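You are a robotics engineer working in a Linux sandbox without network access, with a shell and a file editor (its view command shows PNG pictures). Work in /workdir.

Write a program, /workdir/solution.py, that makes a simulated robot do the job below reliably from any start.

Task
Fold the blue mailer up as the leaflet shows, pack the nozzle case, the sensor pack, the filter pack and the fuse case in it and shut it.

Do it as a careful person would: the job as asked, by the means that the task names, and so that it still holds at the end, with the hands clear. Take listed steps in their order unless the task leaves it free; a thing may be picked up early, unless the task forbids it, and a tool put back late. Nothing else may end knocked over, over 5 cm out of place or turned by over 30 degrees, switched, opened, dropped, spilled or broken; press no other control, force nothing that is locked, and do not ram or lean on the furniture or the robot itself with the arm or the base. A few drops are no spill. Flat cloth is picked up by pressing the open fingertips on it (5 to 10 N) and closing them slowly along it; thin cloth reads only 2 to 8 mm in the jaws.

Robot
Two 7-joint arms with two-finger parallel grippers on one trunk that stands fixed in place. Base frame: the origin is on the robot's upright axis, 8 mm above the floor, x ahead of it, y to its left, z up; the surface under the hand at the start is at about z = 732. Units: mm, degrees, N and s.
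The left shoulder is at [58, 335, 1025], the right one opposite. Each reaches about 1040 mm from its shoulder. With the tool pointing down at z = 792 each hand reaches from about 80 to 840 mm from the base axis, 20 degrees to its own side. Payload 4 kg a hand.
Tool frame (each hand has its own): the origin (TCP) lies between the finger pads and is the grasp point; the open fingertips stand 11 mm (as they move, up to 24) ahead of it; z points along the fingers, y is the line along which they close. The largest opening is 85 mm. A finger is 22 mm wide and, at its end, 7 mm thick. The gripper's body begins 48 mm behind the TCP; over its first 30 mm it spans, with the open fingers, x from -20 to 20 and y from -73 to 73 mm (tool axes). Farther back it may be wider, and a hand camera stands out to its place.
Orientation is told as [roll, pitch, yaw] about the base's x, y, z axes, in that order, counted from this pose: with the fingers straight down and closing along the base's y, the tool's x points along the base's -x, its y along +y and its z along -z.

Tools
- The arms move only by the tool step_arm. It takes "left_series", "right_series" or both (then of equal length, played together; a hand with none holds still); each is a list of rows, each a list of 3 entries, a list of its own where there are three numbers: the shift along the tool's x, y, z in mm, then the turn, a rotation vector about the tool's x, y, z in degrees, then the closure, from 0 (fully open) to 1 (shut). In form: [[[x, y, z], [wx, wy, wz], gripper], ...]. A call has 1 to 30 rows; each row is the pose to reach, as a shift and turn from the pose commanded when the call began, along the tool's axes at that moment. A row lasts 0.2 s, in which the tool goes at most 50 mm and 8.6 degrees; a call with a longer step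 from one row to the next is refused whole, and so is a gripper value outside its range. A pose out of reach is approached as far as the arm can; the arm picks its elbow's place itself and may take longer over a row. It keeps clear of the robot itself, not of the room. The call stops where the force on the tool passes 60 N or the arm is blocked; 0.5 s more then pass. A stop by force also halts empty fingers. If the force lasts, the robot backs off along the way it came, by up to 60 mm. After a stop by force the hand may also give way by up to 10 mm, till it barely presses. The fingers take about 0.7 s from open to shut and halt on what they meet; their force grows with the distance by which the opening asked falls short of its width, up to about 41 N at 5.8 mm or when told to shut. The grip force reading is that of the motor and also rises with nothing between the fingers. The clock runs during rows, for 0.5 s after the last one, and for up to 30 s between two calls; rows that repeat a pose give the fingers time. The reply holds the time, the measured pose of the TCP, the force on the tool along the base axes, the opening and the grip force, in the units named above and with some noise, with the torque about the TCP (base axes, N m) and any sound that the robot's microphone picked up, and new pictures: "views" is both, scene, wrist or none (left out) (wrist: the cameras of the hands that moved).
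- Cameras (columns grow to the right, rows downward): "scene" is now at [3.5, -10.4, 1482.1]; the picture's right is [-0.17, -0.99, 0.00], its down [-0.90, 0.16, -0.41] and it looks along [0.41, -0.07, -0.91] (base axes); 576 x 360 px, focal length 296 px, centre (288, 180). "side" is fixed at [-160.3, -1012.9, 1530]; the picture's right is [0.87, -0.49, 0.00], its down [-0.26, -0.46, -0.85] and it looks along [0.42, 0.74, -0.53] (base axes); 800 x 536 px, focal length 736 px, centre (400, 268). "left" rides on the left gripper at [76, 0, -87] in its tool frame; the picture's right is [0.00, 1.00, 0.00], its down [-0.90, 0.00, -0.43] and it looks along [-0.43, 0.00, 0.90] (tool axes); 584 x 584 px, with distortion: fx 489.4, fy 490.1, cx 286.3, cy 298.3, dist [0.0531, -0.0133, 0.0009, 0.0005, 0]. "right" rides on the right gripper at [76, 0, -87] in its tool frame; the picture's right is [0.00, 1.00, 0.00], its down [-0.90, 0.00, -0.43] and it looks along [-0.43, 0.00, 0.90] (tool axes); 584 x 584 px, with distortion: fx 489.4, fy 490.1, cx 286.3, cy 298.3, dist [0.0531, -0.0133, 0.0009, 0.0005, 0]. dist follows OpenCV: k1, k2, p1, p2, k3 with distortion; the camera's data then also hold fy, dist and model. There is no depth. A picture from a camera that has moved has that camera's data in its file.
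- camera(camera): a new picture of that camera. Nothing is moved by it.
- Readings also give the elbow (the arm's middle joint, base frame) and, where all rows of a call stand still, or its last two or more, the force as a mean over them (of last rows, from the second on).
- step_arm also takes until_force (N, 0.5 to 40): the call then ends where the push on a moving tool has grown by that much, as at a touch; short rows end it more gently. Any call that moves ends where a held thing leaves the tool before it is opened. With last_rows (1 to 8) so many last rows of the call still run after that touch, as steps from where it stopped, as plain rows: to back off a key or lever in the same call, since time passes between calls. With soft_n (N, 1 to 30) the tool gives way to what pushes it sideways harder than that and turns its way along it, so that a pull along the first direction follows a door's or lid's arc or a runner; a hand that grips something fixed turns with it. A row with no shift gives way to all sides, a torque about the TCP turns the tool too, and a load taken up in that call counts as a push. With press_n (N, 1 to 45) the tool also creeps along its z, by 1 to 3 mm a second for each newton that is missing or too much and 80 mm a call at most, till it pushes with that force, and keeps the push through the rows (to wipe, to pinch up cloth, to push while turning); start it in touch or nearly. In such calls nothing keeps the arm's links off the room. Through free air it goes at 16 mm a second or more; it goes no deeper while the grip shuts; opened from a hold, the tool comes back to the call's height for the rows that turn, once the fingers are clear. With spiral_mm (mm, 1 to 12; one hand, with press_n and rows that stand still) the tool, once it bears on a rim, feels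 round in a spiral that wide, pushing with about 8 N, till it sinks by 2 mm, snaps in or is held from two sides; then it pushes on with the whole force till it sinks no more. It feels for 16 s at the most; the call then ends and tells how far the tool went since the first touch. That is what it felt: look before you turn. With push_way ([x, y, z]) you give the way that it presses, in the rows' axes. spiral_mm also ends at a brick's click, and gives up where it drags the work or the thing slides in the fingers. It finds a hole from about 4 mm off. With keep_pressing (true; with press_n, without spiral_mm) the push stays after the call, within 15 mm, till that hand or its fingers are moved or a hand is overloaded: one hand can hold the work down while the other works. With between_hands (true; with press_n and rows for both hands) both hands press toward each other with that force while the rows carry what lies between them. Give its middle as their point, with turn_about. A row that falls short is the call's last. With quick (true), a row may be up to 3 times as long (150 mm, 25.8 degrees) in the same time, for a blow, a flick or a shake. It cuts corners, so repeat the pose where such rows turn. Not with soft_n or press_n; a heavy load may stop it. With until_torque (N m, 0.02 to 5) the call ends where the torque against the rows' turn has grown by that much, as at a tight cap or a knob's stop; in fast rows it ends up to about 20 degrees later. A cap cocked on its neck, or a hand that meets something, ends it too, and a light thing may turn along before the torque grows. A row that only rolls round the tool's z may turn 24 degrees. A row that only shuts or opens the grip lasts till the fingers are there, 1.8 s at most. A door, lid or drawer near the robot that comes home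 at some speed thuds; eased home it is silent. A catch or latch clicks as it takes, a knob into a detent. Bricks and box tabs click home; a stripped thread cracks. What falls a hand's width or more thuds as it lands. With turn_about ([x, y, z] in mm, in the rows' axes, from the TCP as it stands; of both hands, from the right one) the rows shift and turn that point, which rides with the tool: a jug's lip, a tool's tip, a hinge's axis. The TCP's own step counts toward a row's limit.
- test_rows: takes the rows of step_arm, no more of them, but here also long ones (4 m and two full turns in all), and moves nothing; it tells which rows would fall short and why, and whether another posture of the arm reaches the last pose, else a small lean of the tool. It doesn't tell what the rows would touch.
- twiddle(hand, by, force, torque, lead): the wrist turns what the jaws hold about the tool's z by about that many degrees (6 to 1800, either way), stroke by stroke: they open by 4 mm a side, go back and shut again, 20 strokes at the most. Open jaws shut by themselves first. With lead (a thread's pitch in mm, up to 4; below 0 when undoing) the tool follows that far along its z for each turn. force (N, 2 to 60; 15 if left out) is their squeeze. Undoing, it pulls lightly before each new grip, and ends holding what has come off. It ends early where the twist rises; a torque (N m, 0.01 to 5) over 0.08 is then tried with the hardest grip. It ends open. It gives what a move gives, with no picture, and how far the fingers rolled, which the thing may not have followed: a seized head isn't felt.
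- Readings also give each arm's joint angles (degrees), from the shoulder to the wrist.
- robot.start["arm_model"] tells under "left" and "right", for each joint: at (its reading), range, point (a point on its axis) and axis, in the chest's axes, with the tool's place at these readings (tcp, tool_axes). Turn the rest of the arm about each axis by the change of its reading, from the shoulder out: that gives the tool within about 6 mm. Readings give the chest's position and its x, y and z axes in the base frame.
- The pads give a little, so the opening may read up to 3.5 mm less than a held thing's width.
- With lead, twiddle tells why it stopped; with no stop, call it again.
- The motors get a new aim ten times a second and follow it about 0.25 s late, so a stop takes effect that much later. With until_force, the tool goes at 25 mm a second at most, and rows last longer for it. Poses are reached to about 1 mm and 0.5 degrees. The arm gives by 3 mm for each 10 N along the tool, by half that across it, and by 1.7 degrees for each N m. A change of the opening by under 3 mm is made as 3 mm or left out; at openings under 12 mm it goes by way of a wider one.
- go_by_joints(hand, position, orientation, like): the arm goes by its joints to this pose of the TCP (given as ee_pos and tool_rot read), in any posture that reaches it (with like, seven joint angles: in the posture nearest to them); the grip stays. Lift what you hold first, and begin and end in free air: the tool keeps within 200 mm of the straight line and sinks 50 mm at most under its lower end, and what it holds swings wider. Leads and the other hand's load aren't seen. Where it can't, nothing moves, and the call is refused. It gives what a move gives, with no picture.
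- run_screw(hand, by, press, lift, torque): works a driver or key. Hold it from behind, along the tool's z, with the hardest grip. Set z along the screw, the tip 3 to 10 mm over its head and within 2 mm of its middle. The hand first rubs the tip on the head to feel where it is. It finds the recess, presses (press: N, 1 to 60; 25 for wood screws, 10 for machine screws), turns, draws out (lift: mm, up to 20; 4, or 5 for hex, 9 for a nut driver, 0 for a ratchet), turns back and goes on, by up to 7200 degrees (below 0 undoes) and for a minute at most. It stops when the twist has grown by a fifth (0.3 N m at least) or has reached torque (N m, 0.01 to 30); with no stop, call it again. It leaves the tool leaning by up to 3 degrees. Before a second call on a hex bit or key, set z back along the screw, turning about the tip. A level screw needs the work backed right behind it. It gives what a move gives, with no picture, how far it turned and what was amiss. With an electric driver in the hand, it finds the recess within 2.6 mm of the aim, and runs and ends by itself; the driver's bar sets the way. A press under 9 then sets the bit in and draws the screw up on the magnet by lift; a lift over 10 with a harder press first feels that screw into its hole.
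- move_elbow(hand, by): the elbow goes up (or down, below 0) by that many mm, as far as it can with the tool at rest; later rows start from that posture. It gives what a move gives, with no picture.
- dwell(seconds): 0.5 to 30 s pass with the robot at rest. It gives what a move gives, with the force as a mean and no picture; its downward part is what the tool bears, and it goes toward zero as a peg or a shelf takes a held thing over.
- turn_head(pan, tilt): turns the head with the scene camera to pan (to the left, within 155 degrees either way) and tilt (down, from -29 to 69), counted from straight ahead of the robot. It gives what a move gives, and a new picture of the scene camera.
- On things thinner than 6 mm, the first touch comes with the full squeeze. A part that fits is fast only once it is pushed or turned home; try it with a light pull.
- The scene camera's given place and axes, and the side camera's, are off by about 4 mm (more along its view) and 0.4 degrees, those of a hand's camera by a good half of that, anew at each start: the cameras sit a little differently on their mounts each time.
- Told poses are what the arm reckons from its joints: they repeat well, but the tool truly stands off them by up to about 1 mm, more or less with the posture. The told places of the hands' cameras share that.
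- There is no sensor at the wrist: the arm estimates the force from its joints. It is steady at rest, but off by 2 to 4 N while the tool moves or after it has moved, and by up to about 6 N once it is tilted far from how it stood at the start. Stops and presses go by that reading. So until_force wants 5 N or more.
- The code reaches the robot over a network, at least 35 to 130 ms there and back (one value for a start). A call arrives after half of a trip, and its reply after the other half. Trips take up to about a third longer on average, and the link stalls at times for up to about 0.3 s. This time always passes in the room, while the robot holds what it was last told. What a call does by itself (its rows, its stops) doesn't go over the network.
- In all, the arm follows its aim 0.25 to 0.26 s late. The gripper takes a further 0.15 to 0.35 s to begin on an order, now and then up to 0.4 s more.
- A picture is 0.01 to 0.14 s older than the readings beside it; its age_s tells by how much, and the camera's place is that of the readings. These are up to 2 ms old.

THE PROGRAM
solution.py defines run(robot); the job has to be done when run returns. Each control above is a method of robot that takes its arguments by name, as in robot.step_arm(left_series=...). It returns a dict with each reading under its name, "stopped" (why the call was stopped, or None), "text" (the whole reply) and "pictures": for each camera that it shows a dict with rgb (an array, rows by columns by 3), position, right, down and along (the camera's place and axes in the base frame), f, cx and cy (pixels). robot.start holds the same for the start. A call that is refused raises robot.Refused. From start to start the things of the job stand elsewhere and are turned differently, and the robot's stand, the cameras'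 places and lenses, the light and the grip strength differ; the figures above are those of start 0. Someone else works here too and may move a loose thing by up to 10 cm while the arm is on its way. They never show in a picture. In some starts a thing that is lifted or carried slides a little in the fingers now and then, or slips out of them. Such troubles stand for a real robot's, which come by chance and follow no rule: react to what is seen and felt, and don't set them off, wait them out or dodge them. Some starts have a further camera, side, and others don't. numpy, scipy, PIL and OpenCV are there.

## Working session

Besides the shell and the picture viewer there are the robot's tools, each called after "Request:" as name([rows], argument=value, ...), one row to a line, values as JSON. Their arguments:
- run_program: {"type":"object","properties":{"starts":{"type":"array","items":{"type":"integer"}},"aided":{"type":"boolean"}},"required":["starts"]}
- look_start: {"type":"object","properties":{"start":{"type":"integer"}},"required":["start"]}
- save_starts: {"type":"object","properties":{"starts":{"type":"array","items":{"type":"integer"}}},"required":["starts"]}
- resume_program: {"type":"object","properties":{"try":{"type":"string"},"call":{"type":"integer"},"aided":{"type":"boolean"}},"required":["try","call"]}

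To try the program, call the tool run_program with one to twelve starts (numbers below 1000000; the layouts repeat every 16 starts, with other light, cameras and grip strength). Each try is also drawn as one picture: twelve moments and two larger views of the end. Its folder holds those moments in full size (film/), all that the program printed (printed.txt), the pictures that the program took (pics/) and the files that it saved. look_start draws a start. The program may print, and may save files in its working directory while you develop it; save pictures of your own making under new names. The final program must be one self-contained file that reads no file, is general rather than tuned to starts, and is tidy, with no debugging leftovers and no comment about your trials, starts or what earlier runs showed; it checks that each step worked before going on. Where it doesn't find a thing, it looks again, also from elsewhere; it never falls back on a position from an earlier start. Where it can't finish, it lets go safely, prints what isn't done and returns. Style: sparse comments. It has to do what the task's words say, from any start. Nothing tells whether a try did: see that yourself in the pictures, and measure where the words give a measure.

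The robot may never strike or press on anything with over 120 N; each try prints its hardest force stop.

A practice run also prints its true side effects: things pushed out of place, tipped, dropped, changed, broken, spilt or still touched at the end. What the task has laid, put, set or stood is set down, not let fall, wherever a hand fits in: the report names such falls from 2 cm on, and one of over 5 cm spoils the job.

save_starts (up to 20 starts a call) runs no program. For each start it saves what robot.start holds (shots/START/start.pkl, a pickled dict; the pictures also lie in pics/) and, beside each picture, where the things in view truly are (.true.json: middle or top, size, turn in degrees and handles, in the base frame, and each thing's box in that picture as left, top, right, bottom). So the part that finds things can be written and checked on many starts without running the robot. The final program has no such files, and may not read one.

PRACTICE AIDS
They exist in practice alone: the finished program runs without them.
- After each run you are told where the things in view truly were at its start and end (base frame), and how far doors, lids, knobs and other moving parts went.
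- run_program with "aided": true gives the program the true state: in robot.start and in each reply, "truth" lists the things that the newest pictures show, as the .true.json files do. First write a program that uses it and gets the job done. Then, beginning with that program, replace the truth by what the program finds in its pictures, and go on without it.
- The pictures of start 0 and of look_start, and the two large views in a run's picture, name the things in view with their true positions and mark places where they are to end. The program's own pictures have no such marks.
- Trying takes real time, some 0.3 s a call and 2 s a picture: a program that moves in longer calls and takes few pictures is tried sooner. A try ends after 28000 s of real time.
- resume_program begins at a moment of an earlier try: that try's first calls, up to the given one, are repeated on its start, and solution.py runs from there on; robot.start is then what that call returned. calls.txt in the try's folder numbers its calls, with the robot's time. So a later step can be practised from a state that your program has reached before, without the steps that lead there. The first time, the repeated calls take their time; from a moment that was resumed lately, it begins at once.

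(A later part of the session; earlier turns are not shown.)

```bash
cd /workdir && sed -n 330,520p p4_job.py; cat p6_lid.py p9_run.py
```

```text
            self.approach(hand, pose.raised(40))
        self.state = refined(views, {**state, **unfixed, 'z': state['z'] + max(heights)}, loose)

    def plan_places(self):
        """Where the mailer is to lie: sideways on for its long walls, then with its lid to the back."""
        x, y = ROOM.grid[..., 0], ROOM.grid[..., 1]
        edge = x[self.top & (np.abs(y) < 10)].min()
        leaflet = x[self.taken & (np.abs(y) < 330) & (x > edge + 250)].min(initial=2000)
        yaw = 0 if abs(wrapped(self.state['yaw'])) < 90 else 180
        self.goal = Frame([max(min(460, leaflet - 255), edge + 125), -BLANK_MIDDLE * cosd(yaw), self.state['z']], yaw)
        self.facing = Frame([max(min(445, leaflet - 240), edge + 100), 0, self.state['z']], -90)
        self.front_hand = 'left' if yaw else 'right'

    def at_goal(self, place):
        shift = self.goal.origin - place.origin
        return -14 < shift[0] < 32 and abs(shift[1]) < 35 and abs(wrapped(self.goal.yaw - place.yaw)) < 8

    def stroke(self, place, lost=0):
        """The blank's places along the next drag, away from the leaflet first; lost is the fingers' slip."""
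        now, goal = (Frame(frame.at(0, BLANK_MIDDLE, 0), frame.yaw) for frame in (place, self.goal))
        if goal.origin[0] < now.origin[0] - 20:
            goal = Frame([goal.origin[0], *now.origin[1:]], now.yaw)
        elif abs(wrapped(goal.yaw - now.yaw)) > 50:
            goal = now.towards(goal, 0.5)
        length = np.linalg.norm(rectangle(goal, 130, 130) - rectangle(now, 130, 130), axis=1).mean()
        middles = [now.towards(goal, t) for t in np.linspace(0, 1 + lost / length + lost / 100, 9)]
        return [Frame(middle.at(0, -BLANK_MIDDLE, 0), middle.yaw) for middle in middles]

    def drag_poses(self, angle):
        middle = Frame(self.frame.at(0, BLANK_MIDDLE, 0), angle)
        return {hand: self.frame.get(middle.put(Pose([0, -92 * side, CARD], grip_axes(-70 * side), 85)))
                for hand, side in SIDE.items()}

    def drag_blank(self):
        places = self.stroke(self.frame, 10)
        poses = self.drag_poses((places[0].yaw - places[-1].yaw) / 2)
        self.go({hand: [self.frame.put(pose.raised(40))] for hand, pose in poses.items()})
        self.approach('left', poses['left'].raised(40))
        self.press(poses, 15)
        self.go({hand: [place.put(self.at(hand)) for place in places[1:]] for hand in HANDS}, 30)
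        self.go({hand: [self.aim[hand].raised(40)] for hand in HANDS}, 100)
        self.believe(self.stroke(self.frame)[-1])

    def lead_mailer(self):
        """Takes the mailer by its front wall and slides it to its place."""
        hand, start = self.front_hand, self.frame
        grip = Pose([0, -56.5, 28], grip_axes(90 - 90 * SIDE[hand]), 0)
        self.approach(hand, grip.opened(34).raised(70))
        self.move(hand, [grip.opened(w) for w in (34, 24, 18, 14, 10, 6, 0, 0, 0)], 100)
        if not self.holds(hand):
            raise Setback('the fingers have missed the front wall')
        self.go({hand: [start.towards(self.goal, t).put(grip.raised(0.5)) for t in np.linspace(0.1, 1, 10)]}, 80)
        self.believe(self.goal)
        self.move(hand, [grip.opened(34)] * 4 + [grip.opened(34).raised(80)], 100)

    def work_area(self):
        """The part of the table that the mailer and the hands folding it have yet to sweep over."""
        places = [self.frame]
        while not self.at_goal(places[-1]):
            places += self.stroke(places[-1])
        places += [places[-1].towards(self.facing, t) for t in np.linspace(0, 1, 9)]
        flat = {**dict.fromkeys(PANELS, 0.), 'z': 0}
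        return ROOM.cover([corners for place in places for corners in panel_corners(
            {**flat, 'x': place.origin[0], 'y': place.origin[1], 'yaw': place.yaw})])

    def set_aside(self, name, grip):
        """Sets the held pack down on the nearest free spot that is easy to reach."""
        hand, others = self.carrier, [self.packs[other].corners() for other in self.packs.keys() - {name}]
        margins = [ROOM.distances(self.work_area()) - 85, ROOM.distances(ROOM.cover(others)) - 75,
                   3 * (ROOM.distances(~self.top) - 60), ROOM.distances(self.taken) - 130,
                   170 - np.abs(stretch(hand, ROOM.grid) - 470), 230 - np.abs(ROOM.grid[..., 1] + 300 * SIDE[hand])]
        cost = np.linalg.norm(ROOM.grid - grip.tip[:2], axis=2) - 30 * np.minimum(margins, 0).sum(0)
        spot, bearing = ROOM.grid.reshape(-1, 2)[cost.argmin()], grip.angles(hand)[2]
        down = Pose([*spot, self.state['z'] + GRIP_HEIGHT + 1], turn(Z, np.clip(bearing, -105, 105) - bearing) @ grip.R, grip.w)
        self.carry(name, self.way_out(hand) + [down.raised(LOW_LANE - GRIP_HEIGHT), down], 100)
        self.carrier, free = None, down.opened(min(down.w + 18, 85))
        self.go({hand: [free] * 4 + [free.raised(25), down.raised(110).opened(85)]})
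        self.sight(hand, name)

    def make_room(self):
        """Sets aside one pack that is in the way; false if there is none."""
        room = ROOM.distances(self.work_area())
        for name in sorted(self.packs.keys() - self.packed, key=lambda name: -abs(self.packs[name].origin[1])):
            if min(ROOM.read(room, corner) for corner in self.packs[name].corners()) < (1 if len(self.locked) == 2 else 32):
                hand, grip = self.pick(name)
                self.set_aside(name, grip)
                self.travel(hand, self.station(hand))
                return True
        return False

    def arrange(self):
        for _ in range(15):
            if not self.make_room():
                if self.at_goal(self.frame):
                    return
                if self.state['front'] > 62:
                    self.lead_mailer()
                else:
                    self.drag_blank()
            self.inspect()
        raise Setback('the mailer does not come to its place')


class Walls(Setup):
    """Raises the long walls. The card springs back, so each crease is folded well past its angle."""

    def pry(self, hand, crease, length, squeeze, top):
        """Bears on the edge of a flat panel and lifts it by friction, till a finger fits under it."""
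        def edge(inset, z):
            reach = np.sqrt(length ** 2 - z ** 2) - inset
            return crease.finger(crease.point * (1, 1, 0) + reach * crease.out + Z * z * (1 - inset / length), 90)

        self.move(hand, [edge(-7, 0).raised(70)])
        floor = self.feel(hand, edge(-7, 0))
        rises = [z for z in (-1.5, -1.5, -1, 0, 1, 2, 3.5, 6, 9, 14, 20, 27, 35, 45, 60, 80) if z < top] + [top] * 7
        way = [edge(0, -1.5), edge(squeeze / 2, -1.5)] + [edge(squeeze, z) for z in rises]
        self.move(hand, [pose.raised(floor) for pose in way], 100)
        self.move(hand, [edge(0, top * 0.7), edge(-10, 0).raised(top / 2), edge(-10, 3)], 150)

    def next_fold(self, name, first, wanted):
        """How far to fold a crease, from how far it sprang back the last time."""
        if name in self.folds and self.state[name] > wanted - 30:
            self.folds[name] = min(self.folds[name] + (wanted - self.state[name]) / 0.65, 170)
        else:
            self.folds[name] = first
        return self.folds[name]

    def raise_front(self):
        hand, rest = self.front_hand, self.state['front']
        x = -35 * SIDE[hand]
        crease, fold = Crease([x, -56.5, 1.3], -Y), self.next_fold('front', 149, 85)

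        def push(angle):
            slope = np.interp(angle, [15, 45, 70, 120], [90, 65, 62, 72])
            if angle > 62:
                return crease.finger(crease.face(angle, 45), slope)
            return crease.finger(crease.face(angle, np.interp(angle, [15, 45], [54, 57])) - 13.5 * crease.along(slope), slope)

        self.hold(OTHER[hand], Pose([x, 25, 7.5], grip_axes(90, 0, 25), 85))
        if rest < 15:
            self.pry(hand, crease, 57, 10, 35)
        else:
            self.move(hand, [push(15).moved(vec(0, -12, 70))])
        self.move(hand, [push(15).moved(-9 * Y)] + [push(a) for a in (15, 15, 17, *np.arange(20, fold, 5), fold)], 80)
        self.wait(5)
        self.move(hand, [push(a) for a in np.arange(fold - 10, 64, -15)] + [push(65).moved(vec(0, -30, 70))], 150)
        self.move(OTHER[hand], [self.at(OTHER[hand]).raised(90)])

    def front_is_up(self):
        self.inspect({'front': range(0, 110, 4)})
        return self.state['front'] > 78

    def raise_back(self):
        """The lid meets the holding hand on the way, which sets it back out of the way of later steps."""
        hand, rest = OTHER[self.front_hand], self.state['back']
        crease, fold = Crease([0, 56.5, 1.3], Y), self.next_fold('back', 158, 83)

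        def wedge(angle):
            slope = np.interp(angle, [6, 20, 45], [80, 50, 45])
            return crease.finger(crease.face(angle, np.interp(angle, [6, 40, 75], [215, 213, 208]))
                                 - np.interp(angle, [6, 20], [14, 20]) * crease.along(slope), slope)

        def push(angle):
            return crease.finger(crease.face(angle, 52), 45)

        self.hold(OTHER[hand], Pose([0, -9, 7], grip_axes(-90, 0, -22), 85))
        if rest < 40:
            if rest < 8:
                self.pry(hand, crease, 217, 6, 105)
            else:
                self.move(hand, [wedge(6).moved(vec(0, 20, 150)), wedge(6).moved(20 * Y)])
            self.move(hand, [wedge(a) for a in range(6, 79, 4)], 150)
        else:
            self.move(hand, [push(40).moved(vec(0, 200, 130)), push(40).moved(vec(0, 90, 10)), push(40)])
        self.move(hand, [push(78)], 100)
        self.move(hand, [push(a) for a in (*np.arange(80, fold, 5), fold)], 80)
        self.wait(5)
        self.move(hand, [push(a) for a in np.arange(fold - 20, 64, -15)]
                  + [push(65).moved(vec(0, 70, 30)), push(65).moved(vec(0, 170, 130))], 150)
        self.move(OTHER[hand], [self.at(OTHER[hand]).raised(100)])

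    def back_is_up(self):
        self.inspect({'back': range(0, 100, 6), 'lid': range(-42, 13, 6)}, *({ear: range(-54, 1, 6)} for ear in EARS))
        if self.state['back'] > 75:
            self.goal = self.facing
        return self.goal.yaw == self.facing.yaw


LID = Crease([0, 56.5, 58.5], Z, -Y)
LID_DEPTH = 109.3


def lid_grip(x, lid, height, w=0, lean=0):
    """Jaws astride the lid, this far up from its crease, with the camera on the outer side."""
    return Pose(LID.point + x * X + height * LID.along(lid), turn(X, lid) @ grip_axes(180 * (x < 0), lean), w)


def flap_grip(lid, flap, w, height=124):
    """Jaws astride the bent flap. The wrist leans outwards, which keeps the elbow away from the head."""
    return lid_grip(42, lid, height, w, 26).turned(LID.point + LID_DEPTH * LID.along(lid), X, flap)


def wing_push(side, lid, angle):
    give = np.interp(angle, [0, 40, 110, 150], [0, 5, 5, 0]) * LID.along(lid + 90)
    crease = Crease(LID.point + 87 * side * X + 64 * LID.along(lid) + give, X * side, LID.along(lid + 90))
    R = turn(X, -12) @ grip_axes(90, side * np.interp(angle, [0, 90], [25, 15]),
                                 -np.interp(angle, [0, 90, 150], [0, 5, 12]))
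    return Pose(crease.point + np.interp(angle, [0, 60], [33, 36]) * crease.along(angle)
                + np.interp(angle, [0, 45, 90], [12.5, 10, 7]) * crease.behind(angle), R, 0)


def lid_push(lid, inset, lean, w):
    """Jaws astride the flap's crease, the far fingertip on the lid this far from it."""
    R = turn(X, lean) @ grip_axes(0)
    return Pose(LID.face(lid, LID_DEPTH - inset) - w / 2 * LID.behind(lean), R, w)


class Lid(Sides):
    """Bends the wings and the flap, fills the box and shuts it."""

    def lid_slope(self):
        return self.state['lid'] + self.state['back'] - 90

    def bend_wing(self, hand):
        side, other, lid = SIDE[hand], OTHER[hand], self.lid_slope()
        grip, to_lid = lid_grip(-22 * side, -12, 98), LID.along(lid) - LID.along(-12)
        astride, half, grip = grip.moved(160 * to_lid).opened(55), grip.moved(115 * to_lid), grip.moved(70 * to_lid)
        above = astride.moved(85 * LID.along(-12))
        self.move(hand, [wing_push(side, lid, -25).moved(vec(90 * side, 10, 100))])
        self.approach(other, above)
        self.move(other, [astride, half.opened(30), grip.opened(10), grip, grip, grip])
        if not self.holds(other):
            raise Setback('the fingers have missed the lid')
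        self.look({'lid': range(-36, -7, 4), 'flap': (0, 10)})
        lid = self.lid_slope()
        self.move(hand, [wing_push(side, lid, -25).moved(50 * side * X), wing_push(side, lid, -25)])
        self.move(hand, [wing_push(side, lid, a) for a in range(-15, 151, 15)], 80)
        self.wait(2)
        self.move(hand, [wing_push(side, lid, a) for a in range(135, 44, -15)]
                  + [wing_push(side, lid, 45).moved(vec(70 * side, 0, 100))])
        self.move(other, [grip.opened(20)] * 3 + [half.opened(55), above])
        self.state[hand + ' wing'] = 88

    def wing_is_bent(self, hand):
        self.inspect({hand + ' wing': range(0, 111, 5)})
        return self.state[hand + ' wing'] > 80

    def hold_box(self):
        R = grip_axes(180, -25)
        self.hold('left', Pose(vec(-99.5, -5, 60) + 4 * R[:, 0], R, 60), 35)

    def release_box(self):
        free = self.frame.get(self.measured('left'))
        self.move('left', [free.raised(3), free.raised(70)], 100)

    def bend_flap(self):
        astride = flap_grip(-12, 0, 40).moved(150 * (LID.along(self.lid_slope()) - LID.along(-12)))
        self.hold_box()
        self.move('right', [astride.moved(vec(30, 0, 60)), astride] + [flap_grip(-27, 8, w) for w in (15, 0, 0, 0, 0)])
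        self.move('right', [flap_grip(-26 - flap / 8, flap, 0) for flap in range(12, 97, 6)])
        self.wait(2)
        self.move('right', [flap_grip(-36, 80, 10), flap_grip(-32, 60, 20), flap_grip(-27, 45, 40),
                            flap_grip(-27, 45, 40, 190)])
        self.state['flap'] = 50
        self.release_box()

    def flap_is_bent(self):
        self.inspect({'flap': range(0, 91, 6), 'lid': range(-40, 1, 5)})
        return self.state['flap'] > 38

    def spread_packs(self, hand):
        """Parts the two end packs with the backs of the fingers, to leave room for those in the middle."""
        middle = Pose([4, 4, 9], OVERLOOK.R, 0)
        self.travel(hand, self.frame.put(OVERLOOK))
        self.approach(hand, middle.raised(70))
        self.move(hand, [middle.raised(70)] * 3 + [middle])
        self.move(hand, [middle.opened(w) for w in (20, 30, 38, 46, 52, 58, 58, 58, 58, 45, 45)] + [middle.opened(45).raised(70)])

    def slide(self, hand, name):
        """How far a held pack sits off the middle of the pads, as its label tells."""
        jaws = self.measured(hand)
        seen = labelled_packs(self.views[hand], self.state, jaws.tip[2] - GRIP_HEIGHT - 1)
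        return min([(doubt, (pack.origin - jaws.tip) @ jaws.R[:, 0]) for doubt, found, pack in seen
                    if found == name and np.linalg.norm(pack.origin - jaws.tip) < 22], default=(0, 0))[1]

    def pick_squarely(self, name):
        """Grips a pack as it is to go into the box, setting it down elsewhere first if it lies awkwardly."""
        for _ in range(3):
            hand, grip = self.pick(name)
            if -grip.R[2, 2] > cosd(2) and abs(grip.w - self.packs[name].size[1 - SPOTS[name][1]]) < 5:
                return hand, grip
            self.set_aside(name, grip)
        raise Setback(f'the {name} cannot be gripped squarely')

    def put_in(self, name):
        (x, y), lengthwise = SPOTS[name]
        hand, grip = self.pick_squarely(name)
        lane = [Pose(point, OVERLOOK.R, grip.w) for point in (
            (BESIDE * SIDE[hand], -20, LOW_LANE), (BESIDE * SIDE[hand], -20, HIGH_LANE), (x, -20, HIGH_LANE),
            (x, min(y, 4), HIGH_LANE))]
        try:
            self.look_again()
            self.carry(name, self.way_out(hand) + [self.frame.put(pose) for pose in lane], 200)
            self.look_again()
            slide = self.slide(hand, name)
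            down = Pose([x, y + slide, CARD + GRIP_HEIGHT + 0.3], OVERLOOK.R, grip.w)
            over = lane[-1].moved(Y * slide)
            self.carry(name, [self.frame.put(pose) for pose in (over, over.raised(-40), down.raised(22), down.raised(8))], 100)
            self.carry(name, [self.frame.put(down)], 25)
            if self.frame.get(self.measured(hand)).tip[2] > down.tip[2] + 5:
                raise Setback(f'something lies under the {name}')
        except Setback:
            if self.carrier:
                self.set_aside(name, grip)
            raise
        free = grip.w + 8
        self.move(hand, [down.opened(free)] * 4 + [down.opened(free).raised(22), over.opened(free)], 100)
        self.packs[name] = Pack(self.frame.at(x, y, CARD / 2), self.state['yaw'] + 90 * (not lengthwise), self.packs[name].size)
        self.packed.add(name)
        if self.packed == {name for name, (_, lengthwise) in SPOTS.items() if not lengthwise}:
            self.spread_packs(hand)
        self.move(hand, [OVERLOOK] * 2)
        self.look()
        self.packs.update(self.packs_in(self.views[hand], self.packed))
        self.move(hand, [Pose([160 * SIDE[hand], -40, 200], OVERLOOK.R, 85)])

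    def lies_inside(self, name):
        """Whether a pack is in the box and leaves room for the wings and the flap."""
        corners = np.array([self.frame.local(corner) for corner in self.packs[name].corners()])
        return np.abs(corners[:, 0]).max() < 85 and corners[:, 1].min() > -48 and corners[:, 1].max() < 58

    def is_packed(self, name):
        self.inspect()
        self.packed = set(filter(self.lies_inside, self.packed))
        return name in self.packed

    def tuck_flap(self):
        """One finger pushes the lid over while the other bends the flap, so that it passes inside the front wall."""
        first = min(self.lid_slope(), 50)
        start = lid_push(first, 10, -12, 70).moved(12 * LID.behind(first))
        self.move('right', [start.moved(65 * LID.along(-12)), start])
        self.move('right', [lid_push(lid, 10, -12, 70) for lid in np.linspace(first, 50, 10)], 80)
        self.move('right', [lid_push(50, 10, -12, w) for w in (64, 58, 52, 47, 42, 42, 42)])
        way = [(51, 22, 4, 42), (53, 37, 12, 42), (57, 45, 17, 42), (62, 46, 19, 42), (67, 45, 20, 42), (74, 40, 18, 42),
               (79, 36, 12, 50), (83, 34, 5, 60), (86, 32, 0, 64)]
        self.move('right', [lid_push(*stop) for stop in way], 40)
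        self.wait(2)
        self.move('right', [self.at('right').raised(50)], 100)
        self.state.update(lid=82, flap=96)
        self.look({'lid': range(-30, 91, 6), 'flap': (45, 60, 100)})

    def shut(self):
        self.hold_box()
        if self.state['lid'] < 68:
            self.tuck_flap()
        if self.state['lid'] < 68:
            raise Setback('the flap has missed the inside of the front wall')
        top = Pose([0, -35, 58], grip_axes(0), 0)
        self.move('right', [top.raised(55)] * 4)
        self.move('right', [top.raised(5)], 40)
        self.press({'right': top}, 12)
        self.wait(4)
        self.move('right', [top.raised(100)])
        self.state.update(lid=90, flap=90)
        self.release_box()

    def is_shut(self):
        self.inspect({'lid': range(-30, 91, 4), 'flap': (60, 90)})
        return self.state['lid'] + self.state['back'] > 176


class Job(Lid):
    def steps(self):
        """Each step: what it is for, its moves, and the check that tells whether they worked."""
        def each(text, act, check, things):
            return [(text.format(thing), partial(act, thing), partial(check, thing)) for thing in things]

        return [('find the mailer and the packs', self.survey, lambda: self.goal is not None),
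                ('raise the front wall', self.raise_front, self.front_is_up),
                ('raise the back wall', self.raise_back, self.back_is_up),
                *each('turn the {} ears in', self.fold_ears, self.ears_are_in, HANDS),
                *each('lock the {} side', self.fold_side, self.side_is_locked, HANDS),
                *each('bend the {} wing', self.bend_wing, self.wing_is_bent, HANDS),
                ('bend the flap', self.bend_flap, self.flap_is_bent),
                *each('pack the {}', self.put_in, self.is_packed, PACKS),
                ('shut the lid', self.shut, self.is_shut)]

    def guarded(self, action):
        try:
            return action()
        except (Setback, self.robot.Refused) as trouble:
            print('Setback:', trouble)
            self.withdraw()
            return False

    def attempt(self, act, check):
        def arranged_act():
            if self.goal:
                self.arrange()
            act()

        for _ in range(6):
            self.guarded(arranged_act)
            if self.guarded(check):
                return True
        return False


def run(robot):
    job = Job(robot)
    steps = job.steps()
    for i, (_, act, check) in enumerate(steps):
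        if not job.attempt(act, check):
            job.withdraw()
            print('Not done:', ', '.join(what for what, _, _ in steps[i:]))
            return
    print('The mailer is folded, packed and shut.')
```

```bash
cd /workdir && cat dev.py; for f in sm.sh lg.sh l2.sh l3.sh ed.py; do echo "--- $f"; cat $f; done; ls runs | tail -20
```

```text
# ---- dev
import pickle, os, json, sys, time
CFG=json.load(open('/workdir/cfg.json'))
NAMES={'front wall':'front','back wall':'back','lid':'lid','tuck flap':'flap'}
for _h in HANDS: NAMES.update({_h+' outer wall':_h+' outer',_h+' wall top':_h+' top',_h+' inner wall':_h+' inner',_h+' front ear':_h+' front ear',_h+' back ear':_h+' back ear',_h+' lid wing':_h+' wing'})
def short(n): return ''.join(w[0].upper() if w in HANDS else w[0] for w in n.split()) if ' ' in n else n
class Spy:
    def __init__(s,robot,n): s.r,s.n,s.start,s.Refused,s.T,s.fresh=robot,n,robot.start,robot.Refused,{},{}; s.eat(robot.start)
    def eat(s,o):
        s.fresh={t['name'].replace('blue mailer ',''):t for t in o.get('truth') or []}
        for n in ('blue mailer',*PACKS):
            if n in s.fresh and n in s.T and np.linalg.norm(vec(*s.fresh[n]['centre'])-s.T[n]['centre'])>12: log('    ~~',s.n,n,I(s.T[n]['centre']),'->',I(s.fresh[n]['centre']),'tilt',s.fresh[n]['tilt'])
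        s.T.update(s.fresh)
    def __getattr__(s,k):
        def f(**kw):
            o=getattr(s.r,k)(**kw); s.n+=1; s.eat(o)
            if k!='camera':
                for l in o['text'].split('\n'):
                    if not (l.startswith(('left_','right_','clock','chest','head pan','camera','picture')) or 'joints allow' in l or 'hardest press' in l or not l.strip()): log('    >>',s.n,l[:230])
            return o
        return f
LOG=open('log.txt','w')
def log(*a): print(*a,file=LOG,flush=True)
def I(v,d=0): return ','.join('%.*f'%(d,x) for x in v)
class Dev(Job):
    def angs(s): return ' '.join('%s=%.0f'%(short(NAMES[n]),v['now']) for n,v in sorted(s.robot.fresh.items()) if 'now' in v and abs(v['now'])>.6)
    def caller(s):
        f=sys._getframe(2); o=[]
        while f and f.f_code.co_name not in('attempt','run','<lambda>'):
            if f.f_code.co_name not in('move','go'): o.append("%s:%d"%(f.f_code.co_name,f.f_lineno-f.f_code.co_firstlineno))
            f=f.f_back
        return o[0]
    def note(s,hands,tag):
        o='%d t%.0f %s'%(s.robot.n,s.last['clock'],tag); F=s.frame
        for h in hands: m=s.measured(h); o+=' |%s %s w%.1f F%s'%(h[0],I(F.local(m.tip),1),m.w,I(F.R.T@s.last[h+'_wrist_force']))
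        m=s.robot.fresh.get('blue mailer')
        if m: o+=' M%s y%.0f%s'%(I(F.local(vec(*m['centre']))[:2]),wrapped(m['yaw']-F.yaw),' TILT%d'%m['tilt'] if m['tilt'] else '')
        log(o,s.angs())
        for h in hands:
            if np.hypot(*s.last[h+'_elbow'][:2])<230: log('    >> ELBOW',s.robot.n,h,I(s.last[h+'_elbow']))
    def go(s,ways,speed=200):
        try: super().go(ways,speed)
        finally: s.note(ways,s.caller())
    def wait(s,t): super().wait(t); s.note(HANDS,'wait'); log('  joints',*[I(s.last[h+'_joint angles'])+' e'+I(s.last[h+'_elbow']) for h in HANDS])
    def go_home(s,h): j=I(s.last[h+'_joint angles']); super().go_home(h); log('  HOME',h,j,'->',I(s.last[h+'_joint angles']))
    def stand_by(s): super().stand_by(); log('  joints',*[I(s.last[h+'_joint angles']) for h in HANDS])
    def look(s,*a,**k):
        before=dict(s.state); t0=time.process_time()
        try: return super().look(*a,**k)
        finally:
            T=s.robot.T; m=T.get('blue mailer'); F=s.frame
            log('  LOOK',s.robot.n,I(F.origin,1),'%.1f'%F.yaw,'err %s %.1f'%(I(F.local(vec(*m['centre']))-Z*1.4,1),wrapped(m['yaw']-F.yaw)) if m else '','mis',I([misfit(v,s.state) for v in s.views.values()],3),
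                ' '.join('%s=%.0f/%.0f'%(short(k),s.state[k],T.get(n,{}).get('now',np.nan)) for n,k in NAMES.items() if abs(s.state[k])>1 or abs(T.get(n,{}).get('now',0))>1),'%.1fs'%(time.process_time()-t0))
            os.makedirs('looks',exist_ok=True); pickle.dump((before,s.state,s.casts,T),open('looks/%03d.pkl'%s.robot.n,'wb'))
    def packs_in(s,view,wanted=()):
        r=super().packs_in(view,wanted); T=s.robot.T
        if wanted or len(r)<4-len(s.packed): log('  SEE',s.robot.n,view.camera[0],*['%s %s e%s'%(n[:3],I(p.origin[:2]),I(p.origin[:2]-T[n]['centre'][:2]) if n in T else '') for n,p in r.items()],*['MISSED '+n for n in wanted if n not in r])
        return r
    def slide(s,hand,name):
        r=super().slide(hand,name); m=s.measured(hand); t=s.robot.T.get(name)
        log('  SLIDE %.1f'%r,*([I((vec(*t['centre'])-m.tip)@m.R,1),'tilt',t['tilt']] if t else [])); return r
def run(robot):
    global print
    import builtins
    def print(*a,**k):
        builtins.print(*a,**k)
        if not k: log('!!',*a)
    saved=pickle.load(open('/workdir/'+CFG['resume'],'rb')) if robot.start['clock']>1 else None
    job=Dev(Spy(robot,saved['n'] if saved else 0))
    def enc(v):
        if isinstance(v,Pack): return ('Pack',v.origin,v.yaw,v.size)
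        if isinstance(v,Frame): return ('Frame',v.origin,v.yaw)
        if isinstance(v,Pose): return ('Pose',v.tip,v.R,v.w)
        return {k:enc(x) for k,x in v.items()} if isinstance(v,dict) else v
    def dec(v):
        if isinstance(v,tuple) and v and isinstance(v[0],str) and v[0] in('Frame','Pose','Pack'): return globals()[v[0]](*v[1:])
        return {k:dec(x) for k,x in v.items()} if isinstance(v,dict) else v
    if saved: job.__dict__.update(dec(saved['job'])); job.robot.T={**saved['T'],**job.robot.T}
    def save(i): log('== SAVED %d call %d'%(i,job.robot.n)); pickle.dump(dict(i=i,n=job.robot.n,T=job.robot.T,job=enc({k:v for k,v in job.__dict__.items() if k not in('robot','last','views') and not callable(v)})),open('cp%d.pkl'%i,'wb'))
    if os.path.exists('/workdir/exp.py'): exec(open('/workdir/exp.py').read(),{**globals(),'job':job,'s':job,'save':save}); return
    done=[]
    for i,(what,step,check) in enumerate(job.steps()):
        if saved and i<saved['i']+CFG.get('shift',0): continue
        if i>0:
            Arms.wait(job,.5); log('== CHECKPOINT %d call %d: %s'%(i,job.robot.n,what))
            pickle.dump(dict(i=i,n=job.robot.n,T=job.robot.T,job=enc({k:v for k,v in job.__dict__.items() if k not in('robot','last','views')})),open('cp%d.pkl'%i,'wb'))
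        if i>=CFG.get('stop',99): break
        n=[0]
        def counted(): n[0]+=1; return step()
        ok=job.attempt(counted,check); done.append('%d:%d@%d'%(i,n[0],job.robot.n+1))
        if not ok: print('FAILED',what); break
    else:
        Arms.wait(job,.5); pickle.dump(dict(i=i+1,n=job.robot.n,T=job.robot.T,job=enc({k:v for k,v in job.__dict__.items() if k not in('robot','last','views')})),open('cp%d.pkl'%(i+1),'wb'))
    print('tries',*done)
--- sm.sh
#!/bin/bash
# summary of runs: troubles and fold results
for r in "$@"; do r=${r#runs/}; echo "## $r"; grep -E '^!!|>>|HOME|MISSED|SLIDE' runs/$r/log.txt | grep -vE '!! tries|row 2 .*left the tool|click, click' | tail -n +3 | cut -c1-150 | sed 's/; the commanded pose.*//'
python3 - $r <<'P'
import sys,re
L=open('/workdir/runs/%s/log.txt'%sys.argv[1]).read().split('\n'); last=''; o=[]
K={2:['front'],3:['front','back','lid'],4:['Lfe','Lbe'],5:['Rfe','Rbe'],8:['Lw'],9:['Rw'],10:['flap','lid']}
for l in L:
    if 'LOOK' in l: last=l
    m=re.match(r'== CHECKPOINT (\d+)',l)
    if m: o+=[x for k in K.get(int(m[1]),[]) for x in re.findall(r' (%s=\S+)'%k,last)]
print(' '.join(o))
P
done
--- lg.sh
#!/bin/bash
# lg.sh run from to : log lines of calls from..to
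awk -v a=$2 -v b=$3 '/^[0-9]+ t/{n=$1} n>=a&&n<=b' /workdir/runs/$1/log.txt | grep -v joints | sed 's/<[a-z_]*:[0-9]*//' | cut -c1-${4:-200}
--- l2.sh
#!/bin/bash
# like lg.sh, without the side creases
./lg.sh $1 ${2:-0} ${3:-9999} 400 | sed -E 's/ (L|R)(fe|be|i|o|t)=[-0-9/]+//g; s/ (front|back)=(89|90|91)( |$)/ /g; s/ (front|back)=(89|90|91)( |$)/ /g' | cut -c1-${4:-170}
--- l3.sh
#!/bin/bash
R=${1:-$(ls runs | tail -1)}
./lg.sh $R ${2:-0} ${3:-9999} 200 | grep -v -E "LOOK|SEE|approach|play:|feel|stand_by" | sed -E 's/ (lid|flap|[RL]fe|[RL]be)=[-0-9]+//g; s/; the commanded.*//'
--- ed.py
def sub(f,a,b):
    s=open(f).read(); assert s.count(a)==1,(f,a,s.count(a)); open(f,'w').write(s.replace(a,b))
def fn(f,name,new):
    """replace a def (method or function) by new text"""
    import re
    s=open(f).read(); m=re.search(r'^( *)def '+name+r'\(.*?(?=\n\n+(?:\1|)(?:def |class |@|[A-Z_]+ = )|\n*\Z)',s,re.S|re.M); assert m,name
    open(f,'w').write(s[:m.start()]+new.strip('\n')+s[m.end():])
054_start4
054_start8
055_start1
055_start13
056_start12
056_start13
057_start13
058_start12
058_start3
059_start3
060_start3
061_start3
062_start3
063_start0
063_start1
063_start12
063_start2
064_start0
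065_start0
066_start0
```

```bash
cd /workdir && ./l3.sh 066_start0 | cut -c1-170; echo; ./l3.sh 065_start0 | cut -c1-170
```

```text
False
232 t377 hold_ears:5 |r 95.6,-1.3,17.4 w3.2 F-1,-1,0 M-1,-0 y-0 back=84 front=84 Li=62 Ro=1
233 t378 press:2 |r 95.6,-1.3,17.4 w3.2 F-1,-1,0 M-1,-0 y-0 back=84 front=84 Li=62 Ro=1
234 t379 press:6 |r 95.2,-0.6,9.1 w3.2 F2,-4,24 M-1,-0 y-0 back=92 front=92 Ro=1
235 t380 press:6 |r 95.1,-0.6,9.0 w3.2 F3,-6,33 M-1,-0 y-0 back=92 front=92 Ro=1
239 t384 gather_side:11 |l -124.0,-0.4,45.8 w41.5 F-2,-2,9 M-1,-0 y-1 Li=72 Lo=48 Lt=50 Ro=1
240 t386 gather_side:12 |l -81.4,-0.4,56.3 w55.2 F-0,-2,-0 M-1,-0 y-1 Li=64 Lo=81 Lt=42 Ro=1
241 t388 fold_side:11 |r 95.4,-1.0,9.3 w3.2 F1,0,1 M0,-0 y-1 Li=65 Lo=80 Lt=43 Ro=1
242 t389 roll_side:3 |l -79.1,0.1,40.2 w45.5 F-2,0,1 M1,-0 y-1 Li=82 Lo=85 Lt=43 Ro=1
    >> 243 stopped in row 6 (left hand): the held thing left the tool
244 t392 roll_side:4 |l -90.4,0.0,18.5 w32.0 F-1,-0,-2 M0,-0 y-1 Li=101 Lo=89 Lt=60 Ro=1
245 t394 wait |l -90.3,0.2,18.4 w32.0 F-1,0,-2 |r 95.2,-1.1,9.5 w2.8 F-1,3,-0 M0,-0 y-1 Li=100 Lo=89 Lt=60 Ro=1
246 t396 roll_side:7 |l -97.4,0.2,16.9 w14.5 F-1,1,-1 M-1,-0 y-1 Li=115 Lo=90 Lt=65 Ro=1
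247 t399 roll_side:10 |l -97.0,1.0,12.8 w14.8 F-3,-1,11 M0,-0 y-1 Li=115 Lo=90 Lt=65 Ro=1
248 t401 roll_side:10 |l -96.7,1.0,12.2 w14.5 F-5,-5,24 M0,-0 y-1 Li=115 Lo=90 Lt=65 Ro=1
249 t404 roll_side:12 |l -92.9,-0.1,79.2 w0.0 F0,0,-1 M-1,-0 y0 Li=68 Lo=52 Lt=41 Ro=1
250 t405 press:2 |l -92.7,0.2,66.1 w0.0 F-1,1,-1 M-1,-0 y0 Li=72 Lo=52 Lt=43 Ro=1
251 t406 press:6 |l -92.4,-0.0,59.7 w0.0 F-3,-4,19 M-1,-0 y0 Li=78 Lo=51 Lt=44 Ro=1
252 t407 press:6 |l -92.3,-0.0,59.5 w0.0 F-4,-6,25 M-1,-0 y0 Li=80 Lo=51 Lt=42 Ro=1
253 t408 roll_side:14 |l -92.6,-0.1,121.1 w0.0 F0,-1,-1 M-1,-0 y0 back=92 front=92 Li=68 Lt=41 Ro=1
254 t411 fold_side:15 |r 94.9,-0.9,99.8 w30.0 F-1,-1,-2 M-1,-0 y0 Li=68 Lo=51 Lt=41 Ro=1
False

191 t309 hold_ears:5 |r 95.3,0.4,18.5 w2.8 F-1,-1,-2 M-0,-0 y0 back=77 front=75
192 t310 press:2 |r 95.3,0.4,18.5 w2.8 F-1,-1,-2 M-0,-0 y0 back=77 front=75
193 t311 press:6 |r 95.0,0.4,4.1 w3.2 F1,-2,11 M-0,-0 y0 back=92 front=91
194 t312 press:6 |r 94.9,0.4,4.0 w3.2 F3,-4,23 M-0,-0 y0 back=92 front=91
195 t312 press:6 |r 94.9,0.4,3.9 w3.2 F5,-6,31 M-0,-0 y0 back=92 front=91
199 t315 lift_side:16 |l -236.0,0.8,69.7 w0.0 F1,0,-0 M-0,-0 y0 back=92 front=92
202 t322 lift_side:20 |l -185.7,1.2,55.9 w0.0 F0,0,-0 M-0,-1 y0 back=92 front=92 Li=3 Lt=13
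203 t324 lift_side:21 |l -235.8,1.0,2.4 w0.0 F-0,1,-0 M-0,-0 y0 back=92 front=92 Li=3 Lt=13
204 t326 lift_side:22 |l -188.9,1.1,26.9 w0.0 F-1,-2,-1 M-0,-0 y0 back=92 front=92 Li=11 Lo=10 Lt=26
205 t328 lift_side:23 |l -165.4,1.5,55.6 w0.0 F-1,1,-1 M-0,-0 y0 Li=12 Lo=33 Lt=30
206 t329 lift_side:24 |l -110.4,1.1,78.6 w0.0 F-2,-2,0 M-0,-0 y0 Li=11 Lo=76 Lt=27
207 t331 lift_side:25 |l -73.7,1.1,70.0 w0.0 F-0,0,2 M-0,-0 y0 Li=16 Lo=90 Lt=61
208 t334 lift_side:26 |l -63.7,0.5,67.8 w0.0 F0,-1,1 M-0,-0 y0 Li=15 Lo=90 Lt=69
209 t336 <module>:2 |r 95.5,0.0,4.3 w3.2 F-1,-1,-1 M-0,-1 y0 Li=15 Lo=90 Lt=70
210 t338 <module>:4 |l -78.8,1.6,37.5 w44.0 F-0,0,1 M-0,-0 y0 Li=37 Lo=90 Lt=86
211 t342 <module>:7 |l -97.0,1.9,18.2 w15.5 F0,1,6 M-0,-0 y-1 Li=104 Lo=90 Lt=76
212 t344 wait |l -97.1,1.8,18.1 w15.5 F0,1,5 |r 95.3,0.2,4.0 w3.2 F-1,-1,-1 M-0,-0 y-1 Li=103 Lo=90 Lt=77
213 t346 <module>:9 |l -97.0,1.8,17.9 w15.2 F-0,-2,11 M-0,-0 y-1 Li=101 Lo=90 Lt=79
  grip 12.8
    >> 214 heard: click, click
214 t347 <module>:9 |l -97.1,1.8,17.4 w15.2 F-1,-4,16 M-0,-0 y-1 Li=101 Lo=90 Lt=80
  grip 12.9
215 t348 <module>:9 |l -96.9,2.4,15.6 w15.2 F-1,-3,17 M-0,-0 y-1 Li=101 Lo=90 Lt=80
  grip 13.7
216 t348 <module>:9 |l -97.1,2.6,12.9 w15.2 F-2,-3,17 M-0,-0 y-1 Li=101 Lo=90 Lt=80
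  grip 13.3
217 t349 <module>:9 |l -97.2,3.3,9.8 w15.2 F-2,-3,18 M-0,-0 y-1 Li=101 Lo=90 Lt=80
  grip 13.0
218 t350 <module>:9 |l -97.2,3.4,8.0 w15.2 F-3,-1,20 M-0,-0 y-1 Li=101 Lo=90 Lt=80
  grip 13.0
219 t351 <module>:11 |l -97.2,3.3,7.9 w15.2 F-0,1,8 M-0,-0 y0 Li=101 Lo=90 Lt=80
220 t354 <module>:12 |l -98.1,1.2,75.7 w29.5 F-0,1,-1 M-0,-0 y0 Li=100 Lo=90 Lt=80
```

```bash
cd /workdir && cat p3_vision.py
```

```text
class Plan:
    """A level map of a part of the room; its columns run along x and its rows along y."""

    def __init__(self, low, high, step):
        self.low, self.step = np.array(low[:2], float), step
        self.grid = np.stack(np.meshgrid(np.arange(low[0], high[0], step), np.arange(low[1], high[1], step)), -1)

    def cell(self, points):
        return (np.asarray(points)[..., :2] - self.low) / self.step

    def place(self, cell):
        return self.low + np.asarray(cell) * self.step

    def read(self, image, point):
        return sampled(image, np.round(self.cell(point))[None, None])[0, 0]

    def distances(self, mask):
        return ndimage.distance_transform_edt(~mask) * self.step if mask.any() else np.full(mask.shape, np.inf)

    def cover(self, shapes):
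        return filled(self.grid.shape[:2], [self.cell(shape) for shape in shapes])


ROOM = Plan((0, -760), (1100, 760), 4)


def filled(size, shapes):
    mask = np.zeros(size, np.uint8)
    for shape in shapes:
        cv2.fillConvexPoly(mask, cv2.convexHull(np.int32(np.round(shape * 16))), 1, shift=4)
    return mask > 0


def sampled(image, pixels):
    pixels = np.float32(pixels)
    return cv2.remap(np.float32(image), pixels[..., 0], pixels[..., 1], cv2.INTER_LINEAR)


def blueness(rgb):
    logs = np.log(cv2.GaussianBlur(np.float32(rgb), (0, 0), 0.8) + 8)
    return logs[..., 2] - logs[..., 0]


def colour_cast(camera, rgb):
    """How blue grey things look: the open fingers for a hand camera, else the palest things in view."""
    if camera in HANDS:
        return np.median(blueness(rgb)[-130:-20, np.r_[10:60, -60:-10]])
    return np.median(blueness(rgb)[rgb.min(2) >= np.percentile(rgb.min(2), 85)])


class View:
    """A picture freed of lens distortion, with its pixels sorted into card, table and neither."""

    def __init__(self, camera, picture, cast, backdrop=np.False_):
        self.camera, self.position = camera, np.array(picture['position'])
        self.axes = np.array([picture['right'], picture['down'], picture['along']]).T
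        self.K = np.array([[picture['f'], 0, picture['cx']], [0, picture.get('fy', picture['f']), picture['cy']],
                           [0, 0, 1]])
        self.rgb = cv2.undistort(np.uint8(picture['rgb']), self.K, np.array(picture.get('dist', [0.] * 5)))
        self.tint = blueness(self.rgb) - cast
        self.card = ndimage.binary_opening(self.tint > 0.28, np.ones((2, 2))) & ~backdrop
        self.table = (self.tint < -0.16) & (self.rgb[..., 0] > 35)
        self.vote = np.float32(self.card) - self.table
        self.cuts = np.minimum(cv2.morphologyEx(self.tint, cv2.MORPH_BLACKHAT, np.ones((11, 11))), 1.2)
        self.edges, self.normals = self.card_edges()

    def placed(self, state):
        """The camera's place and axes, set right by what is known of its mount."""
        fix = [state.get((self.camera, i), 0) for i in range(6)]
        return self.position + self.axes @ fix[:3], self.axes @ turn(fix[3:])

    def project(self, points, state):
        position, axes = self.placed(state)
        seen = (points - position) @ (axes @ self.K.T)
        return seen[..., :2] / np.maximum(seen[..., 2:], 20)

    def on_level(self, pixels, z, state):
        position, axes = self.placed(state)
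        rays = np.c_[pixels, np.ones(len(pixels))] @ (axes @ np.linalg.inv(self.K)).T
        return (position + rays * (z - position[2]) / np.minimum(rays[:, 2:], -0.05))[:, :2]

    def laid_on(self, plan, image, z, state):
        return sampled(image, self.project(np.insert(plan.grid * 1., 2, z, axis=2), state))

    def card_edges(self):
        """Points where card borders on table, finer than a pixel, and their outward normals."""
        rows, columns = np.nonzero(self.card & ~ndimage.binary_erosion(self.card))
        slope = np.gradient(cv2.GaussianBlur(np.float32(self.card), (0, 0), 1.5))
        normals = -np.c_[slope[1][rows, columns], slope[0][rows, columns]]
        size = np.linalg.norm(normals, axis=1)
        points, normals = np.c_[columns, rows][size > 0.1][:30000], (normals[size > 0.1] / size[size > 0.1, None])[:30000]
        if not len(points):
            return points, normals
        steps = np.arange(-2, 4.1, 0.5)
        lines = points[:, None] + steps[:, None] * normals[:, None]
        red = np.float32(self.rgb[..., 0])
        rise = np.maximum(np.diff(sampled(red - 0.4 * self.rgb[..., 2], lines)), 0) ** 2 + 1e-6
        offset = rise @ (steps[1:] - 0.25) / rise.sum(1)
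        keep = sampled(self.table | (~self.card & (red > 140)), lines)[:, -2:].min(1) > 0.7
        return (points + offset[:, None] * normals)[keep], normals[keep]

    def outlines(self, state, corners=None):
        corners = corners or panel_corners(state)
        return np.split(self.project(np.vstack(corners), state), np.cumsum([len(c) for c in corners[:-1]]))

    def pair_edges(self, state, reach):
        """Pairs the card's edge points with the sides of the model's silhouette that they lie near."""
        outlines = self.outlines(state)
        pixels, inside = np.vstack(outlines), filled(self.card.shape, outlines)
        firsts = np.cumsum([0] + [len(o) for o in outlines])
        hulls = [cv2.convexHull(np.float32(o), returnPoints=False)[:, 0] + first for o, first in zip(outlines, firsts)]
        sides = np.vstack([np.c_[hull, np.roll(hull, -1)] for hull in hulls])
        runs = pixels[sides[:, 1]] - pixels[sides[:, 0]]
        lengths = np.linalg.norm(runs, axis=1) + 1e-6
        counts = np.clip(lengths, 1, 800).astype(int)
        which = np.repeat(np.arange(len(sides)), counts)
        share = np.concatenate([(np.arange(n) + 0.5) / n for n in counts])
        points = pixels[sides[which, 0]] + share[:, None] * runs[which]
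        normals = (runs[:, ::-1] * (1, -1) / lengths[:, None])[which]
        beyond = np.round(points + 2 * normals).astype(int)
        rim = ((beyond >= 0) & (beyond < self.card.shape[::-1])).all(1)
        rim[rim] = ~inside[beyond[rim, 1], beyond[rim, 0]]
        distance, nearest = cKDTree(np.c_[points, normals * reach * 1.4][rim]).query(
            np.c_[self.edges, self.normals * reach * 1.4])
        near = distance < reach
        return self.edges[near], sides[which[rim][nearest[near]]]


def edge_gaps(views, pairs, state):
    corners, gaps = np.vstack(panel_corners(state)), []
    for view, (points, sides) in zip(views, pairs):
        pixels = view.project(corners, state)
        run, off = pixels[sides[:, 1]] - pixels[sides[:, 0]], points - pixels[sides[:, 0]]
        gaps.append((off[:, 0] * run[:, 1] - off[:, 1] * run[:, 0]) / (np.linalg.norm(run, axis=1) + 1e-6))
    return np.concatenate(gaps)


def refined(views, state, loose):
    """Fits the model's silhouette to the card's edges. loose tells how far each free figure may be off."""
    names, spread = list(loose), np.array(list(loose.values()), float)
    first = np.array([state.get(name, 0.) for name in names], float)
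    values = first.copy()
    for reach in (16, 16, 10, 10, 6, 4, 3, 3):
        state = {**state, **dict(zip(names, values))}
        pairs = [view.pair_edges(state, reach if view.camera in HANDS else max(reach / 3, 2.5)) for view in views]
        gaps = edge_gaps(views, pairs, state)
        slopes = np.array([(edge_gaps(views, pairs, {**state, name: state[name] + 0.05}) - gaps) / 0.05
                           for name in names])
        weighted = slopes * 0.03 / (1 + (4 * gaps / reach) ** 2)
        values -= np.linalg.solve(weighted @ slopes.T + np.diag(spread ** -2),
                                  weighted @ gaps + (values - first) / spread ** 2)
    return {**state, **dict(zip(names, values))}


def support(views, state):
    corners = panel_corners(state)
    return sum(view.vote[::2, ::2][filled(view.vote[::2, ::2].shape, [o / 2 for o in view.outlines(state, corners)])].sum()
               * (1 if view.camera in HANDS else 8) for view in views)


def best_angles(views, state, choices):
    """Tries every mix of the given crease angles; those believed so far stay unless others fit plainly better."""
    trials = [{**state, **dict(zip(choices, mix))} for mix in itertools.product(*choices.values())]
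    return max(state, *trials, key=lambda trial: support(views, trial) + 40 * (trial is state))


def fitted(views, state, searches):
    creases = [name for name in ('front', 'back', 'lid', 'flap') if state[name]] + list(itertools.chain(*searches))
    for _ in range(3):
        before = state
        for choices in searches:
            state = best_angles(views, state, choices)
        state = refined(views, state, {**dict.fromkeys(creases, 8), 'x': 15, 'y': 15, 'yaw': 8})
        if max(abs(state[name] - before[name]) for name in ('x', 'y', 'yaw')) < 3:
            break
    return state


def ear_angle(views, state, ear):
    """An ear's angle and how plainly it shows: over the blue base only its brown cut edge is seen."""
    wall = PANELS[ear][0]

    def plainness(angles):
        corners = panel_corners({**state, ear: angles[0], wall: angles[1]})[list(PANELS).index(ear)]
        rim = (corners[::2] + corners[1::2]) / 2
        return sum(sampled(view.cuts, view.project(np.linspace(rim[:3], rim[1:4], 12), state)).mean() for view in views)

    best = max(itertools.product(range(0, 131, 4), [state[wall]]), key=plainness)
    best = max(itertools.product(best[0] + np.arange(-8, 9), best[1] + np.arange(-6, 7, 1.5)), key=plainness)
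    return best[0], plainness(best)


def best_place(view, state, yaws):
    """Slides the model's shadow on the table, as the camera would cast it, over the picture."""
    votes, eye = view.laid_on(ROOM, view.vote, state['z'], state), view.placed(state)[0]
    patch, found = Plan((-340, -340), (340, 340), ROOM.step), []
    votes = np.pad(votes, len(patch.grid) // 2)
    for yaw in yaws:
        shadows = [eye + (c - eye) * (eye[2] - state['z']) / (eye[2] - c[:, 2:]) - vec(state['x'], state['y'], 0)
                   for c in panel_corners({**state, 'yaw': yaw})]
        _, score, _, cell = cv2.minMaxLoc(cv2.matchTemplate(votes, np.float32(patch.cover(shadows)), cv2.TM_CCORR))
        found.append((score, *ROOM.place(cell), yaw))
    return {**state, **dict(zip(('x', 'y', 'yaw'), max(found)[1:]))}


def misfit(view, state):
    """Table seen inside the model and card seen just outside it, as a share of the card seen inside."""
    inside = filled(view.card.shape, view.outlines(state))
    outside = ndimage.distance_transform_edt(~inside)
    wrong = (view.table & ndimage.binary_erosion(inside)) | (view.card & (outside > 1) & (outside < 12))
    return (wrong.sum() + 5) / ((view.card & inside).sum() + 5)


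def table_map(view, state):
    """The table's top on the room's map, and the part of it that large things such as the leaflet take up."""
    bare = view.laid_on(ROOM, view.table, state['z'], state) > 0.5
    parts, _ = ndimage.label(ndimage.binary_opening(bare, iterations=3))
    largest = parts == np.bincount(parts[parts > 0]).argmax()
    top = filled(bare.shape, [np.argwhere(largest)[:, ::-1]])
    mailer = ndimage.binary_dilation(ROOM.cover(panel_corners(state)), iterations=4)
    taken = top & ~bare & ~mailer
    return top, ndimage.binary_dilation(ndimage.binary_opening(taken, np.ones((25, 25))), iterations=6, mask=taken)


def outlines_above(image, levels, least_area):
    for level in levels:
        contours, tree = cv2.findContours(np.uint8(image > level), cv2.RETR_CCOMP, cv2.CHAIN_APPROX_SIMPLE)
        for i, contour in enumerate(contours):
            if tree[0, i, 3] < 0 and len(contour) > 3 and cv2.contourArea(hull := cv2.convexHull(contour)) > least_area:
                yield np.float32(hull[:, 0])


def level_rectangle(view, state, outline, z):
    """The rectangle round an outline that lies at height z: its place, its sides and how well it is filled."""
    points = np.float32(view.on_level(outline, z, state))
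    centre, (a, b), yaw = cv2.minAreaRect(points)
    return Frame([*centre, z], yaw + 90 * (a < b)), vec(max(a, b), min(a, b)), cv2.contourArea(points) / (a * b + 1e-6)


def hue_error(hue, name):
    return wrapped(hue - PACK_HUES[name][0]) / PACK_HUES[name][1]


def labelled_packs(view, state, floor):
    """Packs that lie label up, known by the label's size and the colour round it."""
    zoom, slack = (1, 1) if view.camera in HANDS else (3, 3.5)
    pale = cv2.resize(cv2.morphologyEx(view.rgb.min(2), cv2.MORPH_CLOSE, np.ones((3, 3))), None, fx=zoom, fy=zoom)
    for outline in outlines_above(pale, np.geomspace(30, 240, 25), 150):
        place, sides, fill = level_rectangle(view, state, (outline + 0.5) / zoom - 0.5, floor + 16)
        if not (35 < sides[0] < 85 and 12 < sides[1] < 55):
            continue
        label = np.linspace(place.origin, rectangle(place, *sides - 4), 12)
        white = np.percentile(sampled(view.rgb, view.project(label, state)), 70, axis=(0, 1)) + 1
        for name, (length, width, height) in PACKS.items():
            corners = rectangle(place, length - 3, width - 3, height - 15 - slack)
            rim = sampled(view.rgb, view.project(np.linspace(corners, np.roll(corners, 1, 0), 12), state))
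            rim = rim.reshape(-1, 3) / white
            colour = np.median(rim[np.argsort(rim.min(1))[:14]], axis=0)
            hue, strength, _ = cv2.cvtColor(np.float32(colour)[None, None], cv2.COLOR_RGB2HSV)[0, 0]
            errors = np.r_[(sides + LABEL_MARGIN - (length, width)) / 1.5, (1 - fill) / 0.05] / slack
            doubt = errors @ errors + hue_error(hue, name) ** 2
            if doubt < 12 and strength > 0.2:
                yield doubt, name, Pack(place.at(0, 0, -16), place.yaw, PACKS[name])


def coloured_outlines(view, name):
    """Outlines of what has a pack's hue, cut out at several strengths of colour."""
    hue, strength, light = cv2.split(cv2.cvtColor(cv2.GaussianBlur(np.float32(view.rgb), (0, 0), 0.8), cv2.COLOR_RGB2HSV))
    strength[(np.abs(hue_error(hue, name)) > 1.7) | (light < 20)] = 0
    return outlines_above(cv2.medianBlur(strength, 3), np.arange(0.08, 0.85, 0.06), 1200 if view.camera in HANDS else 120)


def box_fit(view, state, outline, corners_at):
    """The three figures that lay a box's outline best on a seen one, and how much of the two is not shared."""
    def apart(figures):
        model = cv2.convexHull(np.float32(view.project(corners_at(*figures), state)))
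        shared = max(cv2.intersectConvexConvex(model, outline)[0], 0)
        return 1 - shared / (cv2.contourArea(model) + cv2.contourArea(outline) - shared)

    fit = optimize.minimize(apart, np.zeros(3), method='Nelder-Mead',
                            options={'initial_simplex': 5 * np.eye(4, 3), 'xatol': 0.2, 'fatol': 0.002})
    return fit.fun, tuple(fit.x)


def coloured_packs(view, state, floor, name):
    """A pack that lies on any face, known by its colour and its outline."""
    length, width, height = PACKS[name]
    for outline in coloured_outlines(view, name):
        for size in ((length, width, height), (length, height, width)):
            place, sides, _ = level_rectangle(view, state, outline, floor + size[2] / 2)
            if (sides > vec(*size[:2]) - 6).all() and (sides < vec(*size[:2]) + 1.2 * size[2]).all():
                def pack(x, y, yaw):
                    return Pack(place.at(x, y, -size[2] / 2), place.yaw + yaw, size)

                for quarter in (0, 90):
                    apart, (x, y, yaw) = box_fit(view, state, outline, lambda x, y, yaw: pack(x, y, yaw + quarter).corners())
                    if apart < (0.11 if size[2] == height else 0.07):
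                        yield 12 + apart, name, pack(x, y, yaw + quarter)


def find_packs(view, state, possible, wanted):
    """The packs seen at places that are possible; wanted ones are found without a label too."""
    floor, packs = state['z'] + CARD / 2, {}

    def take(candidates):
        for _, name, pack in sorted(candidates, key=lambda found: found[0]):
            if (name not in packs and possible(pack.origin)
                    and all(np.linalg.norm(pack.origin - other.origin) > 20 for other in packs.values())):
                packs[name] = pack

    take(labelled_packs(view, state, floor))
    take([found for name in wanted if name not in packs for found in coloured_packs(view, state, floor, name)])
    return packs
```

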